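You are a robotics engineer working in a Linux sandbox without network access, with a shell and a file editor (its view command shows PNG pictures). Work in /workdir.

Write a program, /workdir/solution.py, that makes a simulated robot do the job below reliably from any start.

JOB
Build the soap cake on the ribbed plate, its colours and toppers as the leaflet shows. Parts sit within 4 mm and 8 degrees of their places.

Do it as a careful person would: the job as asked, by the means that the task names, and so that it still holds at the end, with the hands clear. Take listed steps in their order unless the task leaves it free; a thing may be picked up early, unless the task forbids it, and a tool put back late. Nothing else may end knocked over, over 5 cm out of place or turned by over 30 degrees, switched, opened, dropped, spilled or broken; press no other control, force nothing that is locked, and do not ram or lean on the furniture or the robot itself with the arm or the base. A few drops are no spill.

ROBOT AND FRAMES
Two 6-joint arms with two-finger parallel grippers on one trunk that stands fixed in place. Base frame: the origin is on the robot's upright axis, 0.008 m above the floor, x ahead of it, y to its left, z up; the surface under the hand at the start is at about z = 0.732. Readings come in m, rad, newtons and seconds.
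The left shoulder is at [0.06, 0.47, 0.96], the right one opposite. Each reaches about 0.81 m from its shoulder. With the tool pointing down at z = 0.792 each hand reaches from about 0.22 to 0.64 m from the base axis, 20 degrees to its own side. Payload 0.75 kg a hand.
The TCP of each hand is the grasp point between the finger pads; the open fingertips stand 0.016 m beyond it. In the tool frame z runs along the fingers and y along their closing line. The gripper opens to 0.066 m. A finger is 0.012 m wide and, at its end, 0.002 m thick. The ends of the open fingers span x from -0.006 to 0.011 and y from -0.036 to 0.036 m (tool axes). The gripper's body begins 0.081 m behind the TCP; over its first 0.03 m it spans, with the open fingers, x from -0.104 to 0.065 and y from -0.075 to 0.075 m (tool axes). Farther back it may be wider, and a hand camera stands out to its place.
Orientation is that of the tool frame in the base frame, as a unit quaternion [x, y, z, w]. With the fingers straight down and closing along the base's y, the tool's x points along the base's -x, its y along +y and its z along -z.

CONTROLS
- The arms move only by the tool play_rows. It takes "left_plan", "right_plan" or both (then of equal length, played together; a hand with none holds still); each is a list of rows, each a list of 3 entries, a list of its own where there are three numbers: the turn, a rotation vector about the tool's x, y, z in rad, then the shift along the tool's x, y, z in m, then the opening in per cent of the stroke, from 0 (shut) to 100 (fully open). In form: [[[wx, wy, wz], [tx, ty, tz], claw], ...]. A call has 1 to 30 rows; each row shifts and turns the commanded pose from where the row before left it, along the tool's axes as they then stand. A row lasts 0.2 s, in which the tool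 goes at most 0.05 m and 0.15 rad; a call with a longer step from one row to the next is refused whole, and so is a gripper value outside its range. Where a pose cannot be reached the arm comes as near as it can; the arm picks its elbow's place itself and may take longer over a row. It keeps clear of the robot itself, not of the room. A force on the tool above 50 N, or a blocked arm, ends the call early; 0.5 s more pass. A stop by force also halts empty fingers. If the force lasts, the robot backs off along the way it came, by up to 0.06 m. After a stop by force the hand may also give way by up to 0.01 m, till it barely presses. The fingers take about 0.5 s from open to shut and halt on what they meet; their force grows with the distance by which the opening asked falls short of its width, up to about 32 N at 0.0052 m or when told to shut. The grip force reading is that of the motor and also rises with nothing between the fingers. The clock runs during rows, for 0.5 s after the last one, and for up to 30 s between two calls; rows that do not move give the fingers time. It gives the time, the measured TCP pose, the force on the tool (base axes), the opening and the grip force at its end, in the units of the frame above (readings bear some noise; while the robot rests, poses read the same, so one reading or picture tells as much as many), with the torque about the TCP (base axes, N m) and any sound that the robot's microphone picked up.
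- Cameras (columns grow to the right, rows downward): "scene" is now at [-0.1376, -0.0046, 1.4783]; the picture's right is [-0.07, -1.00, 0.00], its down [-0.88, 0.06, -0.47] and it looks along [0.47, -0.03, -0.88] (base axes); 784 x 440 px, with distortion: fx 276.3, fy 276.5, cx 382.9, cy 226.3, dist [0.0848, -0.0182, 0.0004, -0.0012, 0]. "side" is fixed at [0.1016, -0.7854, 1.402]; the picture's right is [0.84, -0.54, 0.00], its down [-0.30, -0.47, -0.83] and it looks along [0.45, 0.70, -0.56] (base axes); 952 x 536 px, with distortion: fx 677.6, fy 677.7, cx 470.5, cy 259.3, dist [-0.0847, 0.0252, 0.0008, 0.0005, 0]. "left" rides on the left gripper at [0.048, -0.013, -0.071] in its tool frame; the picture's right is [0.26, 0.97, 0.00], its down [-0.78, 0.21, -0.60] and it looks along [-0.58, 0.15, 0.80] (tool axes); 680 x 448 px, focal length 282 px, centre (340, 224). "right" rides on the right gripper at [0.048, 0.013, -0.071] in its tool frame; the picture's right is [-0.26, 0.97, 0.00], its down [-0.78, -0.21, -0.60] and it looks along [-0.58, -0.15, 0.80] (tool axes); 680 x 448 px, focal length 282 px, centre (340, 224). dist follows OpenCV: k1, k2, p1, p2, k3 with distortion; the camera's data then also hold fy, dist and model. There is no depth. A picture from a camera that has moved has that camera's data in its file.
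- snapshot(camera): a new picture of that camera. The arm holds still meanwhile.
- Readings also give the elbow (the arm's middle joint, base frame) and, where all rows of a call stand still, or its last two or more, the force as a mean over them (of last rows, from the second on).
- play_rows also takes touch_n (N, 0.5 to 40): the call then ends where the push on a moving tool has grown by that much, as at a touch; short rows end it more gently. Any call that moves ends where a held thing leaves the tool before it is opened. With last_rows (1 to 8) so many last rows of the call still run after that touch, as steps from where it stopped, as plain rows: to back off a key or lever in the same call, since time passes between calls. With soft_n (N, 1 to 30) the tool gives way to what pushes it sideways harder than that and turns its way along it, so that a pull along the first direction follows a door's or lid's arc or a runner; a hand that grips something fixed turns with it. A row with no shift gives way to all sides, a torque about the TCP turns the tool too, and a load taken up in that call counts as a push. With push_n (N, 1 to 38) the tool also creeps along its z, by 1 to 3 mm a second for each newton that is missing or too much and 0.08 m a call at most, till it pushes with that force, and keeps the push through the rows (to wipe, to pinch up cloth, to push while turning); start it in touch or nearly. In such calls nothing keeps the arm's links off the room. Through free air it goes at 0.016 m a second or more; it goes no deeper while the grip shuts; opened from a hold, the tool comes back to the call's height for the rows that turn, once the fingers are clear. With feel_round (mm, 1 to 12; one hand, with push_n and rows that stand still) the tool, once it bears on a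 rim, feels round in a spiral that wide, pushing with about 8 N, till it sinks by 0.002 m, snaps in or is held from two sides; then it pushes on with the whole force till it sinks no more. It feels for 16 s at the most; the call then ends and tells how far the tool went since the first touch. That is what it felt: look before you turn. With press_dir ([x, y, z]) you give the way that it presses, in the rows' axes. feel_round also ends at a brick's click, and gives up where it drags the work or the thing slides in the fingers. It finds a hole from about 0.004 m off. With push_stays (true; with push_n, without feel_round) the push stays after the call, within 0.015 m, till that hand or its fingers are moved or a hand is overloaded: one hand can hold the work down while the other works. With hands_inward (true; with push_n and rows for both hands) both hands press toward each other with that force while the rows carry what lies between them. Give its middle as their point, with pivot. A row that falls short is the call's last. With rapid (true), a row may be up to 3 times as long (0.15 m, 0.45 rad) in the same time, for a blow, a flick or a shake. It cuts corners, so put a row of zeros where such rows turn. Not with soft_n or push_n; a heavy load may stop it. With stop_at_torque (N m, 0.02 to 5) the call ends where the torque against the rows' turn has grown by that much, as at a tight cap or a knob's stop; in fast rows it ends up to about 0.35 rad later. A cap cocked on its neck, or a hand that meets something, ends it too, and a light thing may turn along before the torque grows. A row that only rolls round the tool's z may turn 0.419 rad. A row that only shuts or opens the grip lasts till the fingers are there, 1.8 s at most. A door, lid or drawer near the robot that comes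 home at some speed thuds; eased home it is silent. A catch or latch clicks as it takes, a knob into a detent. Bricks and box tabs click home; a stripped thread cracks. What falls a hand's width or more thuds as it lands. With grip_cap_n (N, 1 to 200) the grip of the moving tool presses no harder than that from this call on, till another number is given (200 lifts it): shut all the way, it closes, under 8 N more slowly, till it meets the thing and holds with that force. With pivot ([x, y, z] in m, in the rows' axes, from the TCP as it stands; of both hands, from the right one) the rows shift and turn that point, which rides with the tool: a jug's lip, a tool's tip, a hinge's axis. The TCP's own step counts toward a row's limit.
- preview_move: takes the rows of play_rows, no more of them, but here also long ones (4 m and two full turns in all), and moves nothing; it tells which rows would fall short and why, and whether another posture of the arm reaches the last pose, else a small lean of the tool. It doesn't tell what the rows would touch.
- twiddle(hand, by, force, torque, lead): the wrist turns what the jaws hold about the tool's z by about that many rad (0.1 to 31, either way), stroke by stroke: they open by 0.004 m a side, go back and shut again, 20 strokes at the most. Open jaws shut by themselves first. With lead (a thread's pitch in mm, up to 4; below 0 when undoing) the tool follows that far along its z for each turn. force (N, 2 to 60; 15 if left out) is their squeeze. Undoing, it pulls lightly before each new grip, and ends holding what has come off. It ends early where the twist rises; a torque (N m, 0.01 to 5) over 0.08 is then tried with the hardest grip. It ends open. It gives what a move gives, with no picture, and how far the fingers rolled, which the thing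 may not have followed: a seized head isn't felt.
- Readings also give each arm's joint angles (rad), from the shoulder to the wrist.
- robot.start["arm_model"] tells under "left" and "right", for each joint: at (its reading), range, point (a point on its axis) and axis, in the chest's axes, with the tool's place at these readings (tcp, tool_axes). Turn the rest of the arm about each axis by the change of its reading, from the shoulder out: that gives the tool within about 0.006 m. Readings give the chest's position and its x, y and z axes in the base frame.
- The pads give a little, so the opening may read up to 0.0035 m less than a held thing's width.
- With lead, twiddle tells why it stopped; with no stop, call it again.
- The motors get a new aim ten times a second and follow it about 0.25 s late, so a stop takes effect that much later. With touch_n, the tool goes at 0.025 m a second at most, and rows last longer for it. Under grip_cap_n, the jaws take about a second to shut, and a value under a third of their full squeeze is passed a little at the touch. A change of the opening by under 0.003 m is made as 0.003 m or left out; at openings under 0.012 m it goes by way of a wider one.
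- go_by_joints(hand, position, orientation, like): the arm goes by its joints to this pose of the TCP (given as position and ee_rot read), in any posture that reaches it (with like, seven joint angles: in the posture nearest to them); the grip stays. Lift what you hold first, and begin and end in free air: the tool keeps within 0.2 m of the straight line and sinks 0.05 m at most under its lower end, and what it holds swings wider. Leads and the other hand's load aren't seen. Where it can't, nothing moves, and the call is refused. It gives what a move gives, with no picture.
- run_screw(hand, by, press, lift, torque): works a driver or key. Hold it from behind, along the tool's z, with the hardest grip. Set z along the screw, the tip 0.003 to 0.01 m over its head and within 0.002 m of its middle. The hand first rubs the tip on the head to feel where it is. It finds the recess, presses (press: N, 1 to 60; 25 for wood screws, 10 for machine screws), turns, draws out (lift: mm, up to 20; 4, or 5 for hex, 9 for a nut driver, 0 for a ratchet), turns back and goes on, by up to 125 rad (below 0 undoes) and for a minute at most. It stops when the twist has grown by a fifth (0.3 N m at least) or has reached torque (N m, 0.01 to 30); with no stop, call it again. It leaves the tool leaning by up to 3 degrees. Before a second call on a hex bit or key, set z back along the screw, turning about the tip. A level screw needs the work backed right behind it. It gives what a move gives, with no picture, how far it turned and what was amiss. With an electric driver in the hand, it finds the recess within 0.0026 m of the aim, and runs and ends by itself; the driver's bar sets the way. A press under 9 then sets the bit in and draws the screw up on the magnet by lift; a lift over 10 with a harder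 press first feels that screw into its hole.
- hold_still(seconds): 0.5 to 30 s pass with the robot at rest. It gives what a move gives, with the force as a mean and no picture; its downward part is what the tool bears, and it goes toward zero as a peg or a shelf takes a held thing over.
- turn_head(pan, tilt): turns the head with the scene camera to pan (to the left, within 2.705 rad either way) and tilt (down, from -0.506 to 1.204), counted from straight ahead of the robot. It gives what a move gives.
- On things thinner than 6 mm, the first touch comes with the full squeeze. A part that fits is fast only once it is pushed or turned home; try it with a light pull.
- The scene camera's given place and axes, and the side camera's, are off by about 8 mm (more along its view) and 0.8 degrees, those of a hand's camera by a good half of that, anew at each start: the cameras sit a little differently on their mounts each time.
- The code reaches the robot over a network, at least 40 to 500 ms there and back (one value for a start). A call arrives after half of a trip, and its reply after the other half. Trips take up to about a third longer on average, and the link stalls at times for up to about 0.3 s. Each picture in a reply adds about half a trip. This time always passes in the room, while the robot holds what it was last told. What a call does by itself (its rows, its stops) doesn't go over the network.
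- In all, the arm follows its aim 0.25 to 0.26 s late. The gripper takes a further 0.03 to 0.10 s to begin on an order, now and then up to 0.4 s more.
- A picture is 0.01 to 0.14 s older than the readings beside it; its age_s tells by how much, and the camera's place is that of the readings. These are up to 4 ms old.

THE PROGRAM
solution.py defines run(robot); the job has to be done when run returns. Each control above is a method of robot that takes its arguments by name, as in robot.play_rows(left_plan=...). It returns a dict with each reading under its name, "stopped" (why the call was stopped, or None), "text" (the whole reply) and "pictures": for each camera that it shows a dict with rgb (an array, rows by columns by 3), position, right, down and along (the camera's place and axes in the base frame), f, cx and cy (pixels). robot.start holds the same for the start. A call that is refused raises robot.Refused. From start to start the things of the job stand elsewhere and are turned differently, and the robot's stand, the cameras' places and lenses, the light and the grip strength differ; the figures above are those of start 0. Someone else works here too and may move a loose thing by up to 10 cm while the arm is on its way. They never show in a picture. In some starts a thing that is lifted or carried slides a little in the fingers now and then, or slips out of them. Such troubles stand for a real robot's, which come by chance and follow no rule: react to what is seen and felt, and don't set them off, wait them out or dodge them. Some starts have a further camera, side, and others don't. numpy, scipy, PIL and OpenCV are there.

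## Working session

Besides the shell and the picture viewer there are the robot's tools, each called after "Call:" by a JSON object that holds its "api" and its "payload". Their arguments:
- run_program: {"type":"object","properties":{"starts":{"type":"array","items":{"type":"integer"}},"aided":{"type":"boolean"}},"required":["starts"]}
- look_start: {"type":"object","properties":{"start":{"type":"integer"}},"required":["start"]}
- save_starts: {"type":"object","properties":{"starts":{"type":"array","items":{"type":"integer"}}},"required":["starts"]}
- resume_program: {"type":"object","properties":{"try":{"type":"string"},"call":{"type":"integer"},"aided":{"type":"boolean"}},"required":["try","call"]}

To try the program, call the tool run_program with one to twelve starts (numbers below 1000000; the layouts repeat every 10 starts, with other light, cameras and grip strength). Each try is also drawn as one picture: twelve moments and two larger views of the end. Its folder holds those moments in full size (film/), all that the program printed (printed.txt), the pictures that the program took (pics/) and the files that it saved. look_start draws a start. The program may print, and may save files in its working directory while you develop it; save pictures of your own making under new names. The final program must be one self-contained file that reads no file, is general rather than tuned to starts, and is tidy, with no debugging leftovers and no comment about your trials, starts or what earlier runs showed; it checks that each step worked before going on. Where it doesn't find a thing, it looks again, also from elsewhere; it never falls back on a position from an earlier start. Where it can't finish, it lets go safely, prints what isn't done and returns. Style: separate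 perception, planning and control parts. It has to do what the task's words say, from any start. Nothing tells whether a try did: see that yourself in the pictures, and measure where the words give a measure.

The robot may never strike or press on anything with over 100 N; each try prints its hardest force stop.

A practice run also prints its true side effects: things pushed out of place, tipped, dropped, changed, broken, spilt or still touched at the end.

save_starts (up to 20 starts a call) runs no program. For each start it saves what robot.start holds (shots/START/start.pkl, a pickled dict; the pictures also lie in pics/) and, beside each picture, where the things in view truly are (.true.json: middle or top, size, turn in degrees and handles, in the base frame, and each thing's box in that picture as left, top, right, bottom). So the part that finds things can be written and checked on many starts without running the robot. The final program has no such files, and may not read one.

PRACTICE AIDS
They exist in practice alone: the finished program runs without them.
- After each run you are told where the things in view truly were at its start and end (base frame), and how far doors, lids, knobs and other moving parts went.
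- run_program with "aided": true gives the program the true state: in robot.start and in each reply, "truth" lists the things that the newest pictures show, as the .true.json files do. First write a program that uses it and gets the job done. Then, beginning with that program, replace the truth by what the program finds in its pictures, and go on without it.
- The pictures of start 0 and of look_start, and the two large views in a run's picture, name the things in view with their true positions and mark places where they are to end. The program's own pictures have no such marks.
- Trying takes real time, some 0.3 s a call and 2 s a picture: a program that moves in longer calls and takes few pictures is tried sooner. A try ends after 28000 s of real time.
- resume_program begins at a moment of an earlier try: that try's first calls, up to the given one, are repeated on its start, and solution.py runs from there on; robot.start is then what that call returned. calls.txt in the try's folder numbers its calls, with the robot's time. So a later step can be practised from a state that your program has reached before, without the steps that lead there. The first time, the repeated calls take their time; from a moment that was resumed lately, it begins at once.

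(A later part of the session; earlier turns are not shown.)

```bash
cd /workdir && cat src/50_planning.py
```

```text
# =============================================================================
# Planning: places, grasps and clearances
# =============================================================================

RELAY_COST = 6.0        # of setting a part down on the way and taking it anew


def socket_depth(place, world):
    """How far a part goes down from where it could first catch on an edge."""
    depths = {"wedge": PLATE["rim"] - PLATE["floor"], "core": WEDGE["height"]}
    return depths.get(place.name, PEG["height"]) * world.scale * MM


@cache
def hand_points():
    """Points on the shut hand, the way each moves as it opens, and the room each should have."""
    def grid(*spans):
        return np.array(list(product(*(np.linspace(*span) for span in spans)))) * MM

    blade, root = finger_solids(0)[:2]
    up = np.r_[np.linspace(0, 0.45, 10), 0.6, 0.8][:, None, None]
    finger = np.vstack([*(blade.corners[:4] * (1 - up) + blade.corners[4:] * up), root.corners,
                        grid((-10, 10, 2), (40, 40, 1), (-40, -40, 1))])
    body = np.vstack([grid((40, 68, 3), (-28, 28, 4), (-90, -60, 2)),         # camera
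                      grid((-25, 25, 3), (-75, 75, 7), (-68, -68, 1)),        # rail
                      grid((-110, -45, 4), (-25, 25, 3), (-76, -76, 1)),      # bracket
                      grid((-110, -110, 1), (-25, 25, 2), (-135, -105, 2)),
                      *(ring(6) * 0.045 + z * Z for z in (-0.14, -0.2))])     # wrist
    points = np.vstack([finger, finger * [1, -1, 1], body])
    opens = np.outer(np.repeat([0.5, -0.5, 0], [len(finger), len(finger), len(body)]), Y)
    return points, opens, np.interp(PAD[2] - points[:, 2], [0.015, 0.075], [0.5 * MM, 6 * MM])


def gaps(points, things, level):
    """Distance of points from the table and from things, as far as that is small."""
    flat = points.reshape(-1, 3)
    gap = np.minimum(flat[:, 2] - level, 0.03)
    for thing in [*things, PLATFORM]:
        corners = thing.corners
        near = np.flatnonzero(flat[:, 2] < corners[:, 2].max() + 0.03)
        near = near[((flat[near] > corners.min(0) - 0.03) & (flat[near] < corners.max(0) + 0.03)).all(1)]
        gap[near] = np.minimum(gap[near], thing.distance(flat[near]))
    return gap.reshape(points.shape[:-1])


def spare_room(tools, openings, things, level, load=()):
    """For each tool pose, the hand's least distance from anything, beyond what it needs."""
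    points, opens, needed = hand_points()
    points = points + opens * np.reshape(openings, (-1, 1, 1))
    turned, places = np.swapaxes(tools[:, :3, :3], 1, 2), tools[:, None, :3, 3]
    room = (gaps(points @ turned + places, things, level) - needed).min(1)
    return np.minimum(room, gaps(load @ turned + places, things, level).min(1)) if len(load) else room


def posture_cost(q):
    """How awkward postures are; infinite for those that the arm cannot take."""
    shoulder, elbow, forearm, wrist, roll = np.moveaxis(q[..., 1:], -1, 0)
    cost = ((0.6 - elbow).clip(0) / 0.2) ** 2 + ((0.55 - wrist).clip(0) / 0.2) ** 2
    cost += 0.15 * forearm ** 2 + 0.05 * roll ** 2 + ((wrist - 1.7).clip(0) / 0.3) ** 2
    folded = (wrist > 1.55) & (np.abs(roll) > 2.2)
    cost += ((shoulder - 1.13).clip(0) / 0.04) ** 2
    margin = np.array([0.06, 0, 0.06, 0.06, 0.04, 0.06])
    within = ((q > JOINT_MIN + margin) & (q < JOINT_MAX - margin)).all(-1)
    return np.where(within & ~folded, cost, np.inf)


@dataclass(eq=False)
class Grasp:
    pose: np.ndarray        # of the tool, in the part's frame
    width: float
    family: tuple           # grasps of one family differ only by their lean
    lean: int               # degrees from the part's axis; positive puts the camera low
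    skew: int               # degrees by which the part tips as the closing fingers square it
    cost: float


def make_grasp(family, tip, bearing, width, lean, cost, skew=0, beyond=0):
    pose = about(tip, turn(2, bearing) @ turn(0, skew * DEG)) @ tool_pose(tip, 0, lean * DEG)
    return Grasp(pose @ shift(beyond * Z), width, (family, bearing), lean, skew, cost)


def topper_grasps(shape, size):
    """Across the widest part of the head; at the end of the arm's reach, just short of that."""
    radius, height = max(HEADS[shape.name])
    tip, radius = (19 if shape.name == "berry" else height) * size * Z, radius * size
    for lean in (*range(-130, 131, 10), 45):
        yield make_grasp("full", tip, 0, 2 * radius, lean, 0, beyond=3 * MM)
    for lean, short in product((45, 48, 51, 54, 56), (0.1, 0.25)):
        yield make_grasp(f"{short} short", tip, 0, 2 * radius * (1 - short ** 2 / 3), lean, 5 + 40 * short,
                         beyond=-short * radius)


def core_grasps(shape, size):
    for lean in range(-170, 181, 10):
        tip = shape.centre + (shape.height / 2 - 9 * MM) * np.cos(lean * DEG) * Z
        yield make_grasp("full", tip, 0, 2 * CORE["radius"] * size, lean, lean_cost(lean))


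def wedge_grasps(shape, size):
    """Between two points of the wedge's plan: end to end is best, the others give a longer reach."""
    inner, outer = (np.array([WEDGE["inner"], WEDGE["outer"]]) - WEDGE["hole_at"])[:, None] * size * X
    chords = [("full", inner, outer, 0)]
    for face in shape.undersides[2:4]:
        far = shape.corners[np.argmin(shape.corners @ face)] * [1, 1, 0]
        chords.append(("side", far, far + face * np.ptp(shape.corners @ face), 1.5))
    for (name, one, other, cost), way, lean in product(chords, (1, -1), range(-170, 181, 10)):
        bearing, width = heading(other - one) + way * np.pi / 2, length(other - one)
        heights = {name: shape.height / 2 + 7 * size * np.cos(lean * DEG)}
        if abs(lean) <= 50:
            heights[f"high {name}"] = shape.height - 9 * MM
        for family, height in heights.items():
            for skew in range(-15, 16, 5) if family == "full" and abs(lean) <= 30 else (0,):
                yield make_grasp(family, (one + other) / 2 + height * Z, bearing, width, lean,
                                 cost + lean_cost(lean) + (skew / 5) ** 2 + (family != name), skew)


def lean_cost(lean):
    return (np.sin((lean - 10) * DEG) / 0.6) ** 2


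def grasps_of(shape, scale):
    maker = {"wedge": wedge_grasps, "core": core_grasps}.get(shape.name, topper_grasps)
    return list(maker(shape, scale * MM))


def squared(grasps):
    """For each grasp, the number of the one without skew that it becomes."""
    numbers = {(grasp.family, grasp.lean): n for n, grasp in enumerate(grasps) if not grasp.skew}
    return np.array([numbers[grasp.family, grasp.lean] if grasp.skew else n
                     for n, grasp in enumerate(grasps)])


def nearest_grasp(grasps, shape, in_hand):
    """Which of the grasps is most like the way a part sits in the hand."""
    axes = slice(0, 3) if shape.period else slice(2, 3)
    unlike = [np.linalg.norm(grasp.pose[axes, :3] - in_hand[:3, axes].T)
              + 10 * length(inv(grasp.pose)[:3, 3] - in_hand[:3, 3]) for grasp in grasps]
    return squared(grasps)[np.argmin(unlike)]


def holding(shape, pose, in_hand, like):
    """The tool pose, as much like another as it can be, that holds a shape in a pose."""
    return least_move(shape, like @ in_hand, pose) @ like


def opening_for(width, taking):
    return np.minimum(width + (18 if taking else 8) * MM, STROKE)


# =============================================================================
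# Planning: which hand takes a part how, and where it sets it down
# =============================================================================

@dataclass
class Stand:
    """A hand at a part, to take it or to set it down."""
    side: str
    grasp: Grasp
    tool: np.ndarray
    q: np.ndarray
    cost: float


class Stands:
    """All the ways in which either hand can hold a part that is in one of some poses."""

    def __init__(self, models, shape, grasps, poses, taking):
        spins = turn(2, np.arange(0, 1 if shape.period else 360, 15) * DEG)
        holds = spins[:, None] @ np.array([grasp.pose for grasp in grasps])
        slopes = np.einsum("pi,sgij->psgj", poses[:, 2, :3], holds[..., :3, 1:3])
        steep = slopes[..., 1] < (-0.55 if taking or shape.period else -0.3)
        pose, spin, grasp = np.nonzero(steep & (np.abs(slopes[..., 0]) < 0.4))
        tools = poses[pose] @ holds[spin, grasp]
        q = np.array([model.postures(tools) for model in models])
        cost = posture_cost(q) + np.array([each.cost for each in grasps])[grasp] / 2
        cost += (0.8 + tools[:, 2, 2]).clip(0) * 8 + 10 * tools[:, 2, 1] ** 2
        self.arm, kept = np.nonzero(np.isfinite(cost))
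        self.pose, self.grasp, self.tool = pose[kept], grasp[kept], tools[kept]
        self.q, self.cost = q[self.arm, kept], cost[self.arm, kept]
        self.hold = self.arm * len(grasps) + squared(grasps)[self.grasp]
        self.opening = opening_for(np.array([each.width for each in grasps]), taking)[self.grasp]
        self.unchecked = np.ones(len(kept), bool)

    def check(self, chosen, things, level):
        """Add the cost of tight room to the chosen ones; tells whether that changed anything."""
        chosen = np.flatnonzero(chosen & self.unchecked)
        room = spare_room(self.tool[chosen], self.opening[chosen], things, level)
        tight = (1 - room / (5 * MM)).clip(0)
        self.cost[chosen] += np.where(room < -2 * MM, np.inf, 2 * tight ** 2 + 8 * (room < 0))
        self.unchecked[chosen] = False
        return len(chosen) > 0


def least(count, index, values):
    result = np.full(count, np.inf)
    np.minimum.at(result, index, values)
    return result


class Transfer:
    """The cheapest chain of grasps that brings a part to its seat, by way of the table if need be.

    With no seat, the part is only to be put aside on a roomy spot.
    """

    def __init__(self, models, world, thing, seat, shunned):
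        self.models, self.world, self.thing, self.shunned = models, world, thing, shunned
        self.others, self.aside = world.others(thing), seat is None
        self.grasps = grasps_of(thing.shape, world.scale)
        self.holds = len(models) * len(self.grasps)
        self.leans = np.array([grasp.lean for grasp in self.grasps])
        self.goal = self.stands(np.zeros((0, 4, 4)) if self.aside else seat[None], taking=False)
        self.goal.check(True, self.others, world.level)
        if thing.shape.name in HEADS:       # the camera has to look in under the head at the peg
            self.goal.cost += (30 - self.leans[self.goal.grasp]).clip(0, 45) * 0.2
            self.tipping, self.slanting = self.misfits({}), self.misfits({10: 2, 20: 5, 30: 11})
        else:
            self.tipping, self.slanting = self.misfits({10: 2.5, 20: 5}), self.misfits({})
        self.finish = (least(self.holds, self.goal.hold, self.goal.cost) + self.slanting).min(1)

    def misfits(self, costs):
        """Cost of holding a part one way and letting it go as if held so many degrees otherwise."""
        families = [grasp.family for grasp in self.grasps]
        family = np.array([families.index(each) for each in families])
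        apart = np.abs(wrap(self.leans - self.leans[:, None], 360))
        table = np.select([apart == angle for angle in (0, *costs)], [0, *costs.values()], np.inf)
        alike = np.kron(np.eye(len(self.models)), family == family[:, None]) > 0
        return np.where(alike, np.tile(table, (len(self.models),) * 2), np.inf)

    def stands(self, poses, taking):
        stands = Stands(self.models, self.thing.shape, self.grasps, poses, taking)
        for side, q in self.shunned:
            same_arm = stands.arm == [model.side for model in self.models].index(side)
            stands.cost += 3 * same_arm * (np.abs(stands.q - q).max(1, initial=0) < 0.15)
        return stands

    @cached_property
    def relay_poses(self):
        """Ways to lie on free spots of the table, and what speaks against each."""
        world, shape = self.world, self.thing.shape
        spots = world.table_spots(0.02)
        reach = np.array([length((spots - model.shoulder)[:, :2]) for model in self.models])
        room = np.min([other.distance(spots + 8 * MM * Z) for other in [*self.others, PLATFORM]], 0)
        cost = ((shape.radius + (0.1 if self.aside else 0.04) - room).clip(0) / 0.025) ** 2
        cost += 2 * length(spots - self.thing.centre) + 2 * length(spots - world.plate.centre)
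        cost[(room < 0.9 * shape.radius + 0.006) | (reach.min(0) > 0.66)] = np.inf
        rank = cost + 8 * (reach.max(0) - 0.6).clip(0, 0.15)
        rests = np.concatenate(shape.rests(16))
        tilts = tilt_of(rests) / DEG
        unsteady = {"swirl": np.where(tilts < 90, 12, 4), "rose": 4, "berry": np.where(tilts < 90, 4, 8)}
        poses, costs = [np.zeros((0, 4, 4))], [[]]
        while len(poses) <= 14 and np.isfinite(rank.min()):
            best = rank.argmin()
            poses.append(shift(spots[best]) @ rests)
            costs.append(cost[best] + unsteady.get(shape.name, 1) * (tilts > 1))
            rank[length(spots - spots[best]) < 0.07] = np.inf
        return np.concatenate(poses), np.concatenate(costs)

    @cached_property
    def relay(self):
        return self.stands(self.relay_poses[0], taking=True)

    def chain(self, first):
        """The best hold to begin with, given what each costs; its total; the first relay stand."""
        direct = first + self.finish
        if direct.min() <= first.min() + RELAY_COST + 2:
            return direct.argmin(), direct.min(), None
        relay, spot_costs = self.relay, self.relay_poses[1]
        for _ in range(60):
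            holding, layers = self.finish, []
            for _ in range(3):
                lying = least(len(spot_costs), relay.pose, relay.cost + holding[relay.hold])
                if self.aside:
                    lying[:] = 0
                putting = relay.cost + (lying + spot_costs)[relay.pose] + RELAY_COST
                layers.append((holding, putting))
                holding = np.minimum(holding, (least(self.holds, relay.hold, putting)
                                               + self.tipping).min(1))
            total, start = (first + holding).min(), (first + holding).argmin()
            hold, stops = start, []
            for fewer, putting in reversed(layers):
                if holding[hold] < fewer[hold]:
                    stops.append((putting + self.tipping[hold, relay.hold]).argmin())
                    there = relay.pose == relay.pose[stops[-1]]
                    hold = relay.hold[there][(relay.cost + fewer[relay.hold])[there].argmin()]
                holding = fewer
            if not relay.check(np.isin(relay.pose, relay.pose[stops]), self.others, self.world.level):
                return start, total, stops[0] if stops else None
        return 0, np.inf, None

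    def stand(self, stands, index, hold, cost):
        return Stand(self.models[stands.arm[index]].side, self.grasps[hold % len(self.grasps)],
                     stands.tool[index], stands.q[index], cost)

    def ways_to_take(self, thing):
        start = self.stands(thing.pose[None], taking=True)
        start.check(True, self.world.others(thing), self.world.level)
        return start, least(self.holds, start.hold, start.cost)

    def take(self):
        """How to take the part from where it lies; None if no chain leads on from there."""
        start, costs = self.ways_to_take(self.thing)
        hold, total, _ = self.chain(costs)
        if np.isinf(total):
            return None
        return self.stand(start, np.where(start.hold == hold, start.cost, np.inf).argmin(), hold, total)

    def put(self, side, in_hand):
        """Where to take the held part next, and whether that is its seat."""
        first = np.full(self.holds, np.inf)
        arm = [model.side for model in self.models].index(side)
        first[arm * len(self.grasps) + nearest_grasp(self.grasps, self.thing.shape, in_hand)] = 0
        hold, total, stop = self.chain(first)
        if np.isinf(total):
            return None, False
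        if stop is not None:
            return self.stand(self.relay, stop, hold, total), False
        index = (self.goal.cost + self.slanting[hold, self.goal.hold]).argmin()
        return self.stand(self.goal, index, hold, total), True


def taking_cost(models, world, part):
    stands = Stands(models, part.shape, grasps_of(part.shape, world.scale), part.pose[None], taking=True)
    stands.check(stands.cost < 15, [thing for thing in world.things if thing.kind != part.kind
                                    or thing in world.cake], world.level)
    return stands.cost.min(initial=30)


def stages(world, steps):
    """The table as it is, and as it will be after each of the steps that are still to do."""
    yield world
    for step in steps:
        added = {place: Thing(world.shapes[place.name], place.colour, world.seat(place))
                 for place in step if place not in world.built}
        if added:
            world = copy(world)
            world.built = {**world.built, **added}
            world.loose = [thing for thing in world.loose if thing.kind != step[0].kind]
            yield world


def parts_to_rescue(models, world, steps):
    """The parts for later steps that the growing cake may cut off, and that are best fetched now."""
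    tables = list(stages(world, steps))
    for part in tables[1].loose:
        turn_over = next((n for n, table in enumerate(tables) if part not in table.loose), 0)
        away = min((part.centre - model.shoulder for model in models), key=length) * [1, 1, 0]
        if turn_over and length(away) > 0.64:
            unsure = part.seen_from > 0.3
            probe = replace(part, pose=shift(unit(away) * (0.015 if unsure else 0.003)) @ part.pose)
            last = taking_cost(models, tables[turn_over], probe)
            if last > 9:
                now, *later = (taking_cost(models, table, probe) for table in tables[:turn_over])
                if unsure or now < min(last - 5, *later) + 0.5:
                    yield part


def release_pose(place, world):
    """Where a part is let go: toppers drop the last bit, so the fingers stay off the cake."""
    return world.seat(place) @ shift((3 * MM if place.name in HEADS else 0) * Z)


def pair_up(models, world, parts, places):
    """Parts with places, in the pairing that needs the fewest relays, the hardest place first."""
    parts = list(filter(world.on_cake, parts)) or parts
    transfers = [Transfer(models, world, parts[0], release_pose(place, world), []) for place in places]
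    takes = [transfers[0].ways_to_take(part)[1] for part in parts]
    costs = np.array([[min((take + transfer.finish).min(), 3 * RELAY_COST)
                       for transfer in transfers] for take in takes])
    pairs = sorted(zip(*linear_sum_assignment(costs)), key=lambda pair: -transfers[pair[1]].finish.min())
    return [(parts[i], places[j]) for i, j in pairs]


# =============================================================================
# Planning: making room
# =============================================================================

SHOVE = 0.022           # how far one stroke of the fingertips moves a thing


def parts_in_the_way(models, world, part, place):
    """The loose parts without which a part could be brought to its place."""
    bare = copy(world)
    bare.loose = [thing for thing in world.loose if thing is part or thing.shape.name in RACKS]
    transfer = Transfer(models, bare, part, release_pose(place, world), [])
    take = transfer.take()
    if take is None:
        return []
    tools = np.array([take.tool, transfer.goal.tool[transfer.goal.cost.argmin()]])
    openings = [opening_for(take.grasp.width, taking) for taking in (True, False)]
    return [thing for thing in world.loose
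            if thing not in bare.loose and spare_room(tools, openings, [thing], 0).min() < 0]


def strokes_on_part(world, part):
    """Start, end and cost of fingertip strokes that push a part to where it has more room."""
    others, (low, high) = [*world.others(part), PLATFORM], np.percentile(part.corners[:, 2], [0, 100])
    for way in ring(16):
        swept = part.corners + np.outer([0.4, 0.8, 1.2], SHOVE * way)[:, None] + 2 * MM * Z
        if gaps(swept, others, world.level).min() > -2 * MM:
            goal = part.centre + SHOVE * way
            cost = 100 * length(goal - 0.4 * X) - 300 * min(0.07, *(other.distance(goal) for other in others))
            back = (part.centre + way * ((part.corners - part.centre) @ way).min()) * [1, 1, 0]
            for height, run_up in product(((low + high) / 2, high - 5 * MM), (0, 0.008, 0.016, 0.026)):
                yield back + height * Z - run_up * way, back + height * Z + SHOVE * way, cost + 40 * height


def strokes_on_plate(models, world, place):
    """The same for strokes that draw the plate by its rim, so that a place comes nearer."""
    for slot in set(range(8)) - {filled.slot for filled in world.built}:
        way = world.plate.pose[:3, :3] @ ring(8)[slot]
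        rim = world.plate.pose[:3, 3] + (PLATE["rim_in"] * way + (PLATE["floor"] + 2) * Z) * world.scale * MM
        reach = min(length(world.seat(place)[:3, 3] + SHOVE * way - model.shoulder) for model in models)
        yield rim - 0.012 * way, rim + (SHOVE - 0.005) * way, 300 * reach


def best_shove(models, world, moved, strokes):
    """The arm, its posture and the tool's first and last pose for the best of some strokes."""
    best, best_cost = None, np.inf
    ends, costs = np.swapaxes([stroke[:2] for stroke in strokes], 0, 1), [stroke[2] for stroke in strokes]
    staying = [thing for thing in world.things if thing not in moved]
    for model, aside, lean, roll in product(models, (0, -40, 40), (0, 20, 40, 50), (0, -90, 90)):
        bearing = heading(moved[0].centre - model.shoulder) + aside * DEG
        tools = tool_pose(ends, bearing, lean * DEG, roll * DEG)
        q = model.postures(tools)
        room = np.minimum(spare_room(tools[0], 0, world.things, world.level),
                          spare_room(tools[1], 0, staying, world.level))
        cost = costs + posture_cost(q).max(0) + np.where(room < -MM, np.inf, (1 - room / 0.003).clip(0))
        if cost.min() < best_cost:
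            best, best_cost = (model.side, q[0, cost.argmin()], *tools[:, cost.argmin()]), cost.min()
    return best


# =============================================================================
# Planning: viewpoints and routes
# =============================================================================

def backed(tool, distance):
    """A tool pose drawn back and up, so that its camera still sees where it was."""
    return shift(distance * unit(Z - tool[:3, 2])) @ tool


def lookout(model, world, stand, part, opening):
    """A posture drawn back from a grasp, with room for the hand and a full view of the part."""
    def worth(q):
        camera = Camera(model.camera(q))
        room = spare_room(model.tool(q)[None], opening, world.things, world.level)[0]
        return min(room, 0.015) / 0.01 + camera.frames(camera.project(part.corners), 25).mean()

    tools = [shift(up * MM * Z) @ stand.tool @ shift((aside * X - back * Z) * MM)
             for aside in (0, 20, 40) for up, back in ((5, 70), (20, 60), (40, 40), (70, 20))]
    return max((model.solve(tool, stand.q) for tool in tools), key=worth)


def viewpoints(model, world, targets, distances, rng, leans=(0, 45)):
    """Safe postures, chosen by chance, from which the hand's camera looks at one of the targets."""
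    count = 1500
    tools = tool_pose(PAD, rng.uniform(-np.pi, np.pi, count), rng.uniform(*leans, count) * DEG,
                      rng.normal(0, 1.2, count))
    rays = unit(np.outer(rng.uniform(-0.35, -0.2, count), X) + 0.15 * model.outward * Y + Z)
    aims = tools @ shift(model.mount[:3, 3] + rays * rng.uniform(*distances, (count, 1)))
    tools = shift(rng.choice(targets, count) - aims[:, :3, 3]) @ tools
    q = model.postures(tools)
    easy = np.flatnonzero(posture_cost(q) < 1)[:300]
    return q[easy[spare_room(tools[easy], STROKE, world.things, world.level + 0.075) > 0.02]]


def varied_viewpoints(model, world, count, rng):
    """Postures that look at the plate and differ as much as they can, in a short tour."""
    q = viewpoints(model, world, [world.plate.centre], (0.21, 0.36), rng)
    chosen = [q[0]] if len(q) else []
    while 0 < len(chosen) < count:
        apart = length((q[:, None] - chosen) * [4, 3, 3, 1.5, 2, 1]).min(1)
        chosen.append(q[apart.argmax()])
    return sorted(chosen, key=lambda posture: posture[5] + posture[3])


def best_viewpoint(models, world, points, within, rng, weights=1.0, leans=(0, 45), earlier=None):
    """The arm and posture that see the most of some points from near, and across an earlier view."""
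    best, best_worth = None, 0
    for model in models:
        for q in viewpoints(model, world, points, (0.6 * within, 0.9 * within), rng, leans)[:40]:
            camera = Camera(model.camera(q), fingers=Thing(OPEN_FINGERS, "white", model.tool(q)))
            seen = length(points - camera.eye) < within
            seen[seen] = camera.shows(points[seen], world.things, -MM)
            anew = length(np.cross(unit(points - camera.eye), unit(points - earlier.eye))) if earlier else 1
            worth = (weights * seen * anew).sum() * (1 - 0.1 * posture_cost(q))
            if worth > best_worth:
                best, best_worth = (model.side, q), worth
    return best


def route(model, start, goal, opening, things, level, load=()):
    """Postures from one to another, arching up and drawing in as far as is needed to stay clear."""
    share = np.linspace(0, 1, 25)[:, None]
    bump, tries = np.sin(np.pi * share) ** 0.7, []
    for lift, draw in ((0, 0), (0.05, 0), (0.12, 0), (0.22, 0), (0.15, 0.2), (0.25, 0.45), (0.4, 0.6)):
        path = start + (goal - start) * share + bump * [0, -lift - draw, 1.3 * draw, 0, 0, 0]
        tools = np.array([model.tool(q) for q in path])
        room = spare_room(tools, opening, things, level + 0.04, load)
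        short = np.minimum(0.015, np.linspace(room[0], room[-1], len(room))) - room
        stride = np.clip(0.14 // (np.abs(np.diff(path, axis=0)).sum(1).mean() + 1e-6), 1, 4)
        tries.append((short.max(), path[int(stride)::int(stride)]))
        if short.max() < 2 * MM:
            break
    return min(tries, key=lambda pair: pair[0])[1]
```

```bash
cd /workdir && cat src/60_control.py src/70_scouting.py; ls runs | tail
```

```text
# =============================================================================
# Control: moving the arms and the head
# =============================================================================

class Lag:
    """Learns how far beyond its goal each joint has to be commanded.

    That is the sum of a drifting offset, a share of the joint's load, and its friction.
    """
    NOISE = np.array([1.7, 3.5, 3, 3, 3, 3]) * 1e-3

    def __init__(self):
        self.terms = np.transpose([[0, -7, 0, 0, 0, 0], [0, -2, -2, 0, 0, 0],
                                   [1.5, 15, 5, 1, 1, 1]]) * 1e-3
        spread = np.transpose([[4, 6, 5, 4, 4, 4], [0, 1, 1.5, 0, 0, 0], [1, 4, 3, 1, 1, 1]]) * 1e-3
        self.doubt = spread[:, :, None] ** 2 * np.eye(3)

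    def predict(self, torque, way):
        return self.terms[:, 0] + self.terms[:, 1] * torque + self.terms[:, 2] * way

    def learn(self, torque, way, lag, travelled):
        self.doubt[:, 0, 0] += 0.0007 ** 2 + 0.003 ** 2 * travelled
        causes = np.column_stack([np.ones(6), torque, way])
        spread = np.einsum("jab,jb->ja", self.doubt, causes)
        gain = spread * ((np.abs(way) == 1) / ((spread * causes).sum(1) + self.NOISE ** 2))[:, None]
        self.terms += gain * (lag - self.predict(torque, way)).clip(-0.02, 0.02)[:, None]
        self.doubt -= gain[:, :, None] * spread[:, None]


class Arm:
    """One arm. Its poses are true ones; it works out what the motors have to be told."""

    def __init__(self, robot, side):
        self.robot, self.side = robot, side
        self.model, self.lag = ArmModel(side, robot.start), Lag()
        self.light = None                   # how its camera sees colours
        self.load = self.in_hand = None     # the held part, and its pose in the tool frame
        self.opening = STROKE
        self.read(robot.start)
        self.command, self.in_step, self.parked = self.q, False, False

    def read(self, reply):
        position, quaternion, joints, self.width = (
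            reply[f"{self.side}_{name}"] for name in ("position", "ee_rot", "joint angles", "grip_width"))
        pose = shift(position)
        pose[:3, :3] = Rotation.from_quat(quaternion).as_matrix()
        self.update(self.model.sharpen(np.delete(joints, 2) * self.model.signs, pose, 2e-3, 3e-4))

    def update(self, q):
        self.q, self.tool = q, self.model.tool(q)
        if self.load:
            self.load.pose = self.tool @ self.in_hand

    def look(self):
        picture = self.robot.snapshot(camera=self.side)["pictures"][self.side]
        self.update(self.model.sharpen(self.q, camera_pose(picture) @ inv(self.model.mount), 3e-4, 1e-4))
        fingers = Thing(fingers_shape(self.width), "white", self.tool)
        return View(picture, self.model.camera(self.q), self.light, fingers)

    def play(self, commands, **options):
        rows, claw = [], float(np.clip(100 * self.opening / STROKE, 0, 100))
        for command in np.clip(commands, JOINT_MIN, JOINT_MAX):
            stride = length((self.model.nominal(command) - self.model.nominal(self.command))[:3, 3])
            count = int(max(stride / 0.035, np.abs(command - self.command).sum() / 0.145)) + 2
            poses = np.array([self.model.nominal(q) for q in np.linspace(self.command, command, count)])
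            steps = [untwist(step).tolist() for step in inv(poses[:-1]) @ poses[1:]]
            rows += [[step[:3], step[3:], claw] for step in steps]
            self.command = command
        rows += [[[0] * 3, [0] * 3, claw]] * 3      # time for the arm to come to rest
        self.parked = False
        for first in range(0, len(rows), 30):
            reply = self.robot.play_rows(**{f"{self.side}_plan": rows[first:first + 30]}, **options)
            self.read(reply)
            if reply["stopped"]:
                self.command = self.q + self.lag.predict(self.model.gravity(self.q), 0)
                self.in_step = False
                raise Trouble(f"the {self.side} arm was stopped: {reply['stopped']}")

    def get_in_step(self):
        """Rows are relative, so the commanded pose has to be set anew once it is in doubt."""
        pose = self.model.nominal(self.command)
        with suppress(self.robot.Refused):
            reply = self.robot.go_by_joints(
                hand=self.side, position=pose[:3, 3].tolist(),
                orientation=Rotation.from_matrix(pose[:3, :3]).as_quat().tolist(),
                like=np.insert(self.command * self.model.signs, 2, 0).tolist())
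            self.read(reply)
            self.in_step = not reply["stopped"]

    def follow(self, path, free=True):
        """Go through some postures; `free` tells that the hand touches nothing at the end."""
        start, way, commands = self.q, np.zeros(6), []
        for before, q in zip([start, *path], path):
            way, torque = np.clip(way + (q - before) / 0.001, -1, 1), self.model.gravity(q)
            commands.append(q + self.lag.predict(torque, way))
        self.play(commands)
        if free:
            self.lag.learn(torque, way, self.command - self.q, length(self.q - start))
            self.in_step &= np.abs(self.q - path[-1]).max() < 0.03

    def line_to(self, tool, point=PAD):
        """Postures that take a point of the tool along a straight line."""
        spin = untwist(inv(self.tool) @ tool) * [1, 1, 1, 0, 0, 0]
        way = carry(tool, point) - carry(self.tool, point)
        path = [self.q]
        for share in np.linspace(0, 1, int(length(way) / (8 * MM) + length(spin) / 0.1) + 2)[1:]:
            pose = shift(share * way) @ self.tool @ about(point, twist(share * spin))
            path.append(self.model.solve(pose, path[-1], point))
        return path[1:]

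    def glide(self, tool, point=PAD, free=True):
        self.follow(self.line_to(tool, point), free)

    def align(self, tool, point, tolerance, tries=5):
        """Glide, and correct till the point is in place; gives what it still misses by."""
        for _ in range(tries):
            self.glide(tool, point)
            miss = carry(self.tool, point) - carry(tool, point)
            if length(miss * [1, 1, 0.4]) < tolerance:
                break
        return miss

    def rise(self, height):
        self.glide(shift(height * Z) @ self.tool)

    def grip(self):
        """Shut the fingers gently, then firmly."""
        self.opening = 0
        for force in (6, 20):
            self.play([self.command], grip_cap_n=force)

    def release(self):
        self.load, self.opening = None, opening_for(self.width, taking=False)
        self.play([self.command])


class Body:
    """Both arms and the head. One arm works at a time, and the other waits aside."""

    def __init__(self, robot, world):
        self.robot, self.world = robot, world
        self.arms = {side: Arm(robot, side) for side in ("left", "right")}
        self.models = [arm.model for arm in self.arms.values()]
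        self.head_error = np.eye(4)

    def move(self, arm, q):
        load = carry(arm.in_hand, arm.load.shape.corners) if arm.load else ()
        arm.follow(route(arm.model, arm.q, q, max(arm.width, arm.opening),
                         self.world.others(arm.load), self.world.level, load))
        if not arm.in_step:
            arm.get_in_step()

    def park(self, but=None):
        for arm in self.arms.values():
            if arm is not but and not arm.parked:
                spot = [0.27, 0.62 * arm.model.outward, self.world.level + 0.18]
                self.move(arm, arm.model.postures(tool_pose(spot, 0, 0)))
                arm.parked = True

    def travel(self, arm, q):
        self.park(but=arm)
        self.move(arm, q)

    def look_from(self, side, q):
        self.travel(self.arms[side], q)
        return self.arms[side].look()

    def overview(self, pan=0.0, tilt=0.85):
        """The head camera's view of the table, with both arms out of the way."""
        self.park()
        self.robot.turn_head(pan=pan, tilt=tilt)
        picture = self.robot.snapshot(camera="scene")["pictures"]["scene"]
        view = View(picture, camera_pose(picture) @ self.head_error)
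        view.balance(measure_light([view], self.world.plate.centre, 0.26))
        return view


# =============================================================================
# Control: looking round
# =============================================================================

GAZES = [(0.0, 0.85), (0.15, 0.95), (-0.15, 0.75), (0.0, 1.05), (0.3, 0.8), (-0.3, 0.9)]


class Scout:
    """Moves the cameras to find out what the job needs to know."""

    def __init__(self, body):
        self.body, self.world = body, body.world
        self.rng = np.random.default_rng(0)

    def get_bearings(self):
        """Find plate and leaflet, calibrate the arms on the plate, and take stock of the table."""
        for gaze in GAZES:
            if self.find_landmarks(self.body.overview(*gaze)) and self.calibrate_cameras(gaze):
                return
        raise Trouble("the plate and the leaflet were not found")

    def find_landmarks(self, view):
        world = self.world
        world.leaflet = find_leaflet(view, world.level)
        if not (world.leaflet and world.find_cake(view, height_doubt=25)):
            return False
        world.rescale(stand_on(world.plate, view.eye, world.level))
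        return True

    def sight_plate_all_round(self, arm):
        plate, postures, views = self.world.plate, [], []
        for q in varied_viewpoints(arm.model, self.world, 10, self.rng):
            views.append(self.body.look_from(arm.side, q))
            postures.append(arm.q)
        arm.light = measure_light(views, plate.centre, 0.13)
        for q, view in zip(postures, views):
            view.balance(arm.light)
            yield sight_plate(arm.model, q, view, plate)

    def calibrate_cameras(self, gaze):
        """Tells whether it worked; it does not if the plate was moved meanwhile."""
        body, world = self.body, self.world
        rough, sightings = world.plate.pose, []
        for arm in body.arms.values():
            own = list(filter(None, self.sight_plate_all_round(arm)))
            if len(own) < 7:
                return False
            sightings += own
        view = body.overview(*gaze)
        if not world.find_cake(view) or length((world.plate.pose - rough)[:2, 3]) > 5 * MM:
            return False
        pose = calibrate(body.models, sightings, rough)[0]
        sightings += filter(None, [sight_fingers(each.model, each.q, each.view) for each in sightings[::3]])
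        pose, factor, misfits = calibrate(body.models, sightings, pose)
        error = aim_error(view, world.plate.pose[:3, 3], pose[:3, 3], factor)
        body.head_error, view.pose = body.head_error @ error, view.pose @ error
        world.rescale(factor)
        world.plate.pose, world.level = pose, pose[2, 3]
        world.leaflet, world.loose = find_leaflet(view, world.level), []
        world.table = view.on_level(table_outline(view), world.level)
        world.review(view)
        return world.leaflet and np.percentile(misfits, 75) < 6

    def read_leaflet(self):
        """The steps of the leaflet, each as the places that it fills; two readings must agree."""
        world, readings = self.world, []
        reader = LeafletReader(world.leaflet)
        for _ in range(30):
            with suppress(Trouble):
                view = self.look_at(reader.targets(), 0.42, leans=(15, 60))
                reader.read(view, world.others(world.leaflet))
            if not reader.unread:
                steps, reader = reader.steps(), LeafletReader(world.leaflet)
                if steps and steps in readings:
                    return steps
                readings.append(steps)
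        raise Trouble("the leaflet could not be read")

    def survey(self):
        """A new look at the whole table, after something was not as expected."""
        world, before = self.world, self.world.plate.pose
        for gaze in GAZES:
            view = self.body.overview(*gaze)
            if world.find_cake(view):
                change = untwist(inv(before) @ world.plate.pose)
                if length(change[3:5]) < 5 * MM and abs(change[2]) < 5 * DEG:
                    world.move_cake(before)     # the hands' cameras have measured it more finely
                world.review(view)
                return view
        raise Trouble("the plate is not to be seen")

    def look_at(self, points, within, **wishes):
        """A hand's picture that shows as many of some points as can be."""
        viewpoint = best_viewpoint(self.body.models, self.world, points, within, self.rng, **wishes)
        if not viewpoint:
            raise Trouble("no hand can look there")
        return self.body.look_from(*viewpoint)

    def close_up(self, part, earlier=None):
        top = part.corners[part.corners[:, 2].argmax()] + 3 * MM * Z
        return self.look_at(top[None], 0.24, leans=(0, 60), earlier=earlier)

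    def examine(self, part, views):
        """The part as the last of some views shows it; a toppled one gets a look from its side, too."""
        part = self.world.find_again(views, part)
        if part.toppled and len(views) == 1:
            with suppress(Trouble):
                views.append(self.close_up(part, earlier=views[0]))
                self.world.orient(views, part)
        return part

    def inspect(self):
        """Look at the unsure places till it is clear of each whether it is well filled."""
        world, verdicts = self.world, Counter()
        while world.unsure:
            places = sorted(world.unsure, key=lambda place: (place.name in HEADS, str(place)))
            tops = [carry(world.seat(place), np.array([0.02, 0, world.shapes[place.name].height + MM]))
                    for place in places]
            view = self.look_at(np.array(tops), 0.25)
            if not world.track_cake(view):
                raise Trouble("the cake is not where it was")
            for place in filter(world.unsure.__contains__, places):
                verdicts[place, world.judge(view, place)] += 1
                if verdicts[place, None] > 6:
                    world.unsure.discard(place)
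                if verdicts[place, False] > (2 if place in world.built else 0):
                    world.vacate(place)
                    world.review(view)

    def search(self, kind):
        """Look for a part with the head, then with the hands, first where the head cannot see."""
        world, overview = self.world, self.survey()
        spots = world.table_spots(0.025, inset=-0.06) + 0.015 * Z
        spots = spots[(PLATFORM.distance(spots) > 0.01) & (world.leaflet.distance(spots) > 0)]
        weights = np.where(overview.shows(spots, world.things, 12 * MM), 1.0, 3.0)
        for _ in range(16):
            if world.parts(kind):
                return
            view = self.look_at(spots, 0.33, weights=weights)
            world.review(view)
            weights[view.shows(spots, world.things, 0) & (length(spots - view.eye) < 0.33)] *= 0.1
        if not world.parts(kind):
            world.refuted.clear()
            raise Trouble("no {} {} is to be found".format(*kind))


011_start4
012_start10
012_start12
012_start14
012_start16
012_start17
012_start19
013_start0
013_start2
013_start9
```

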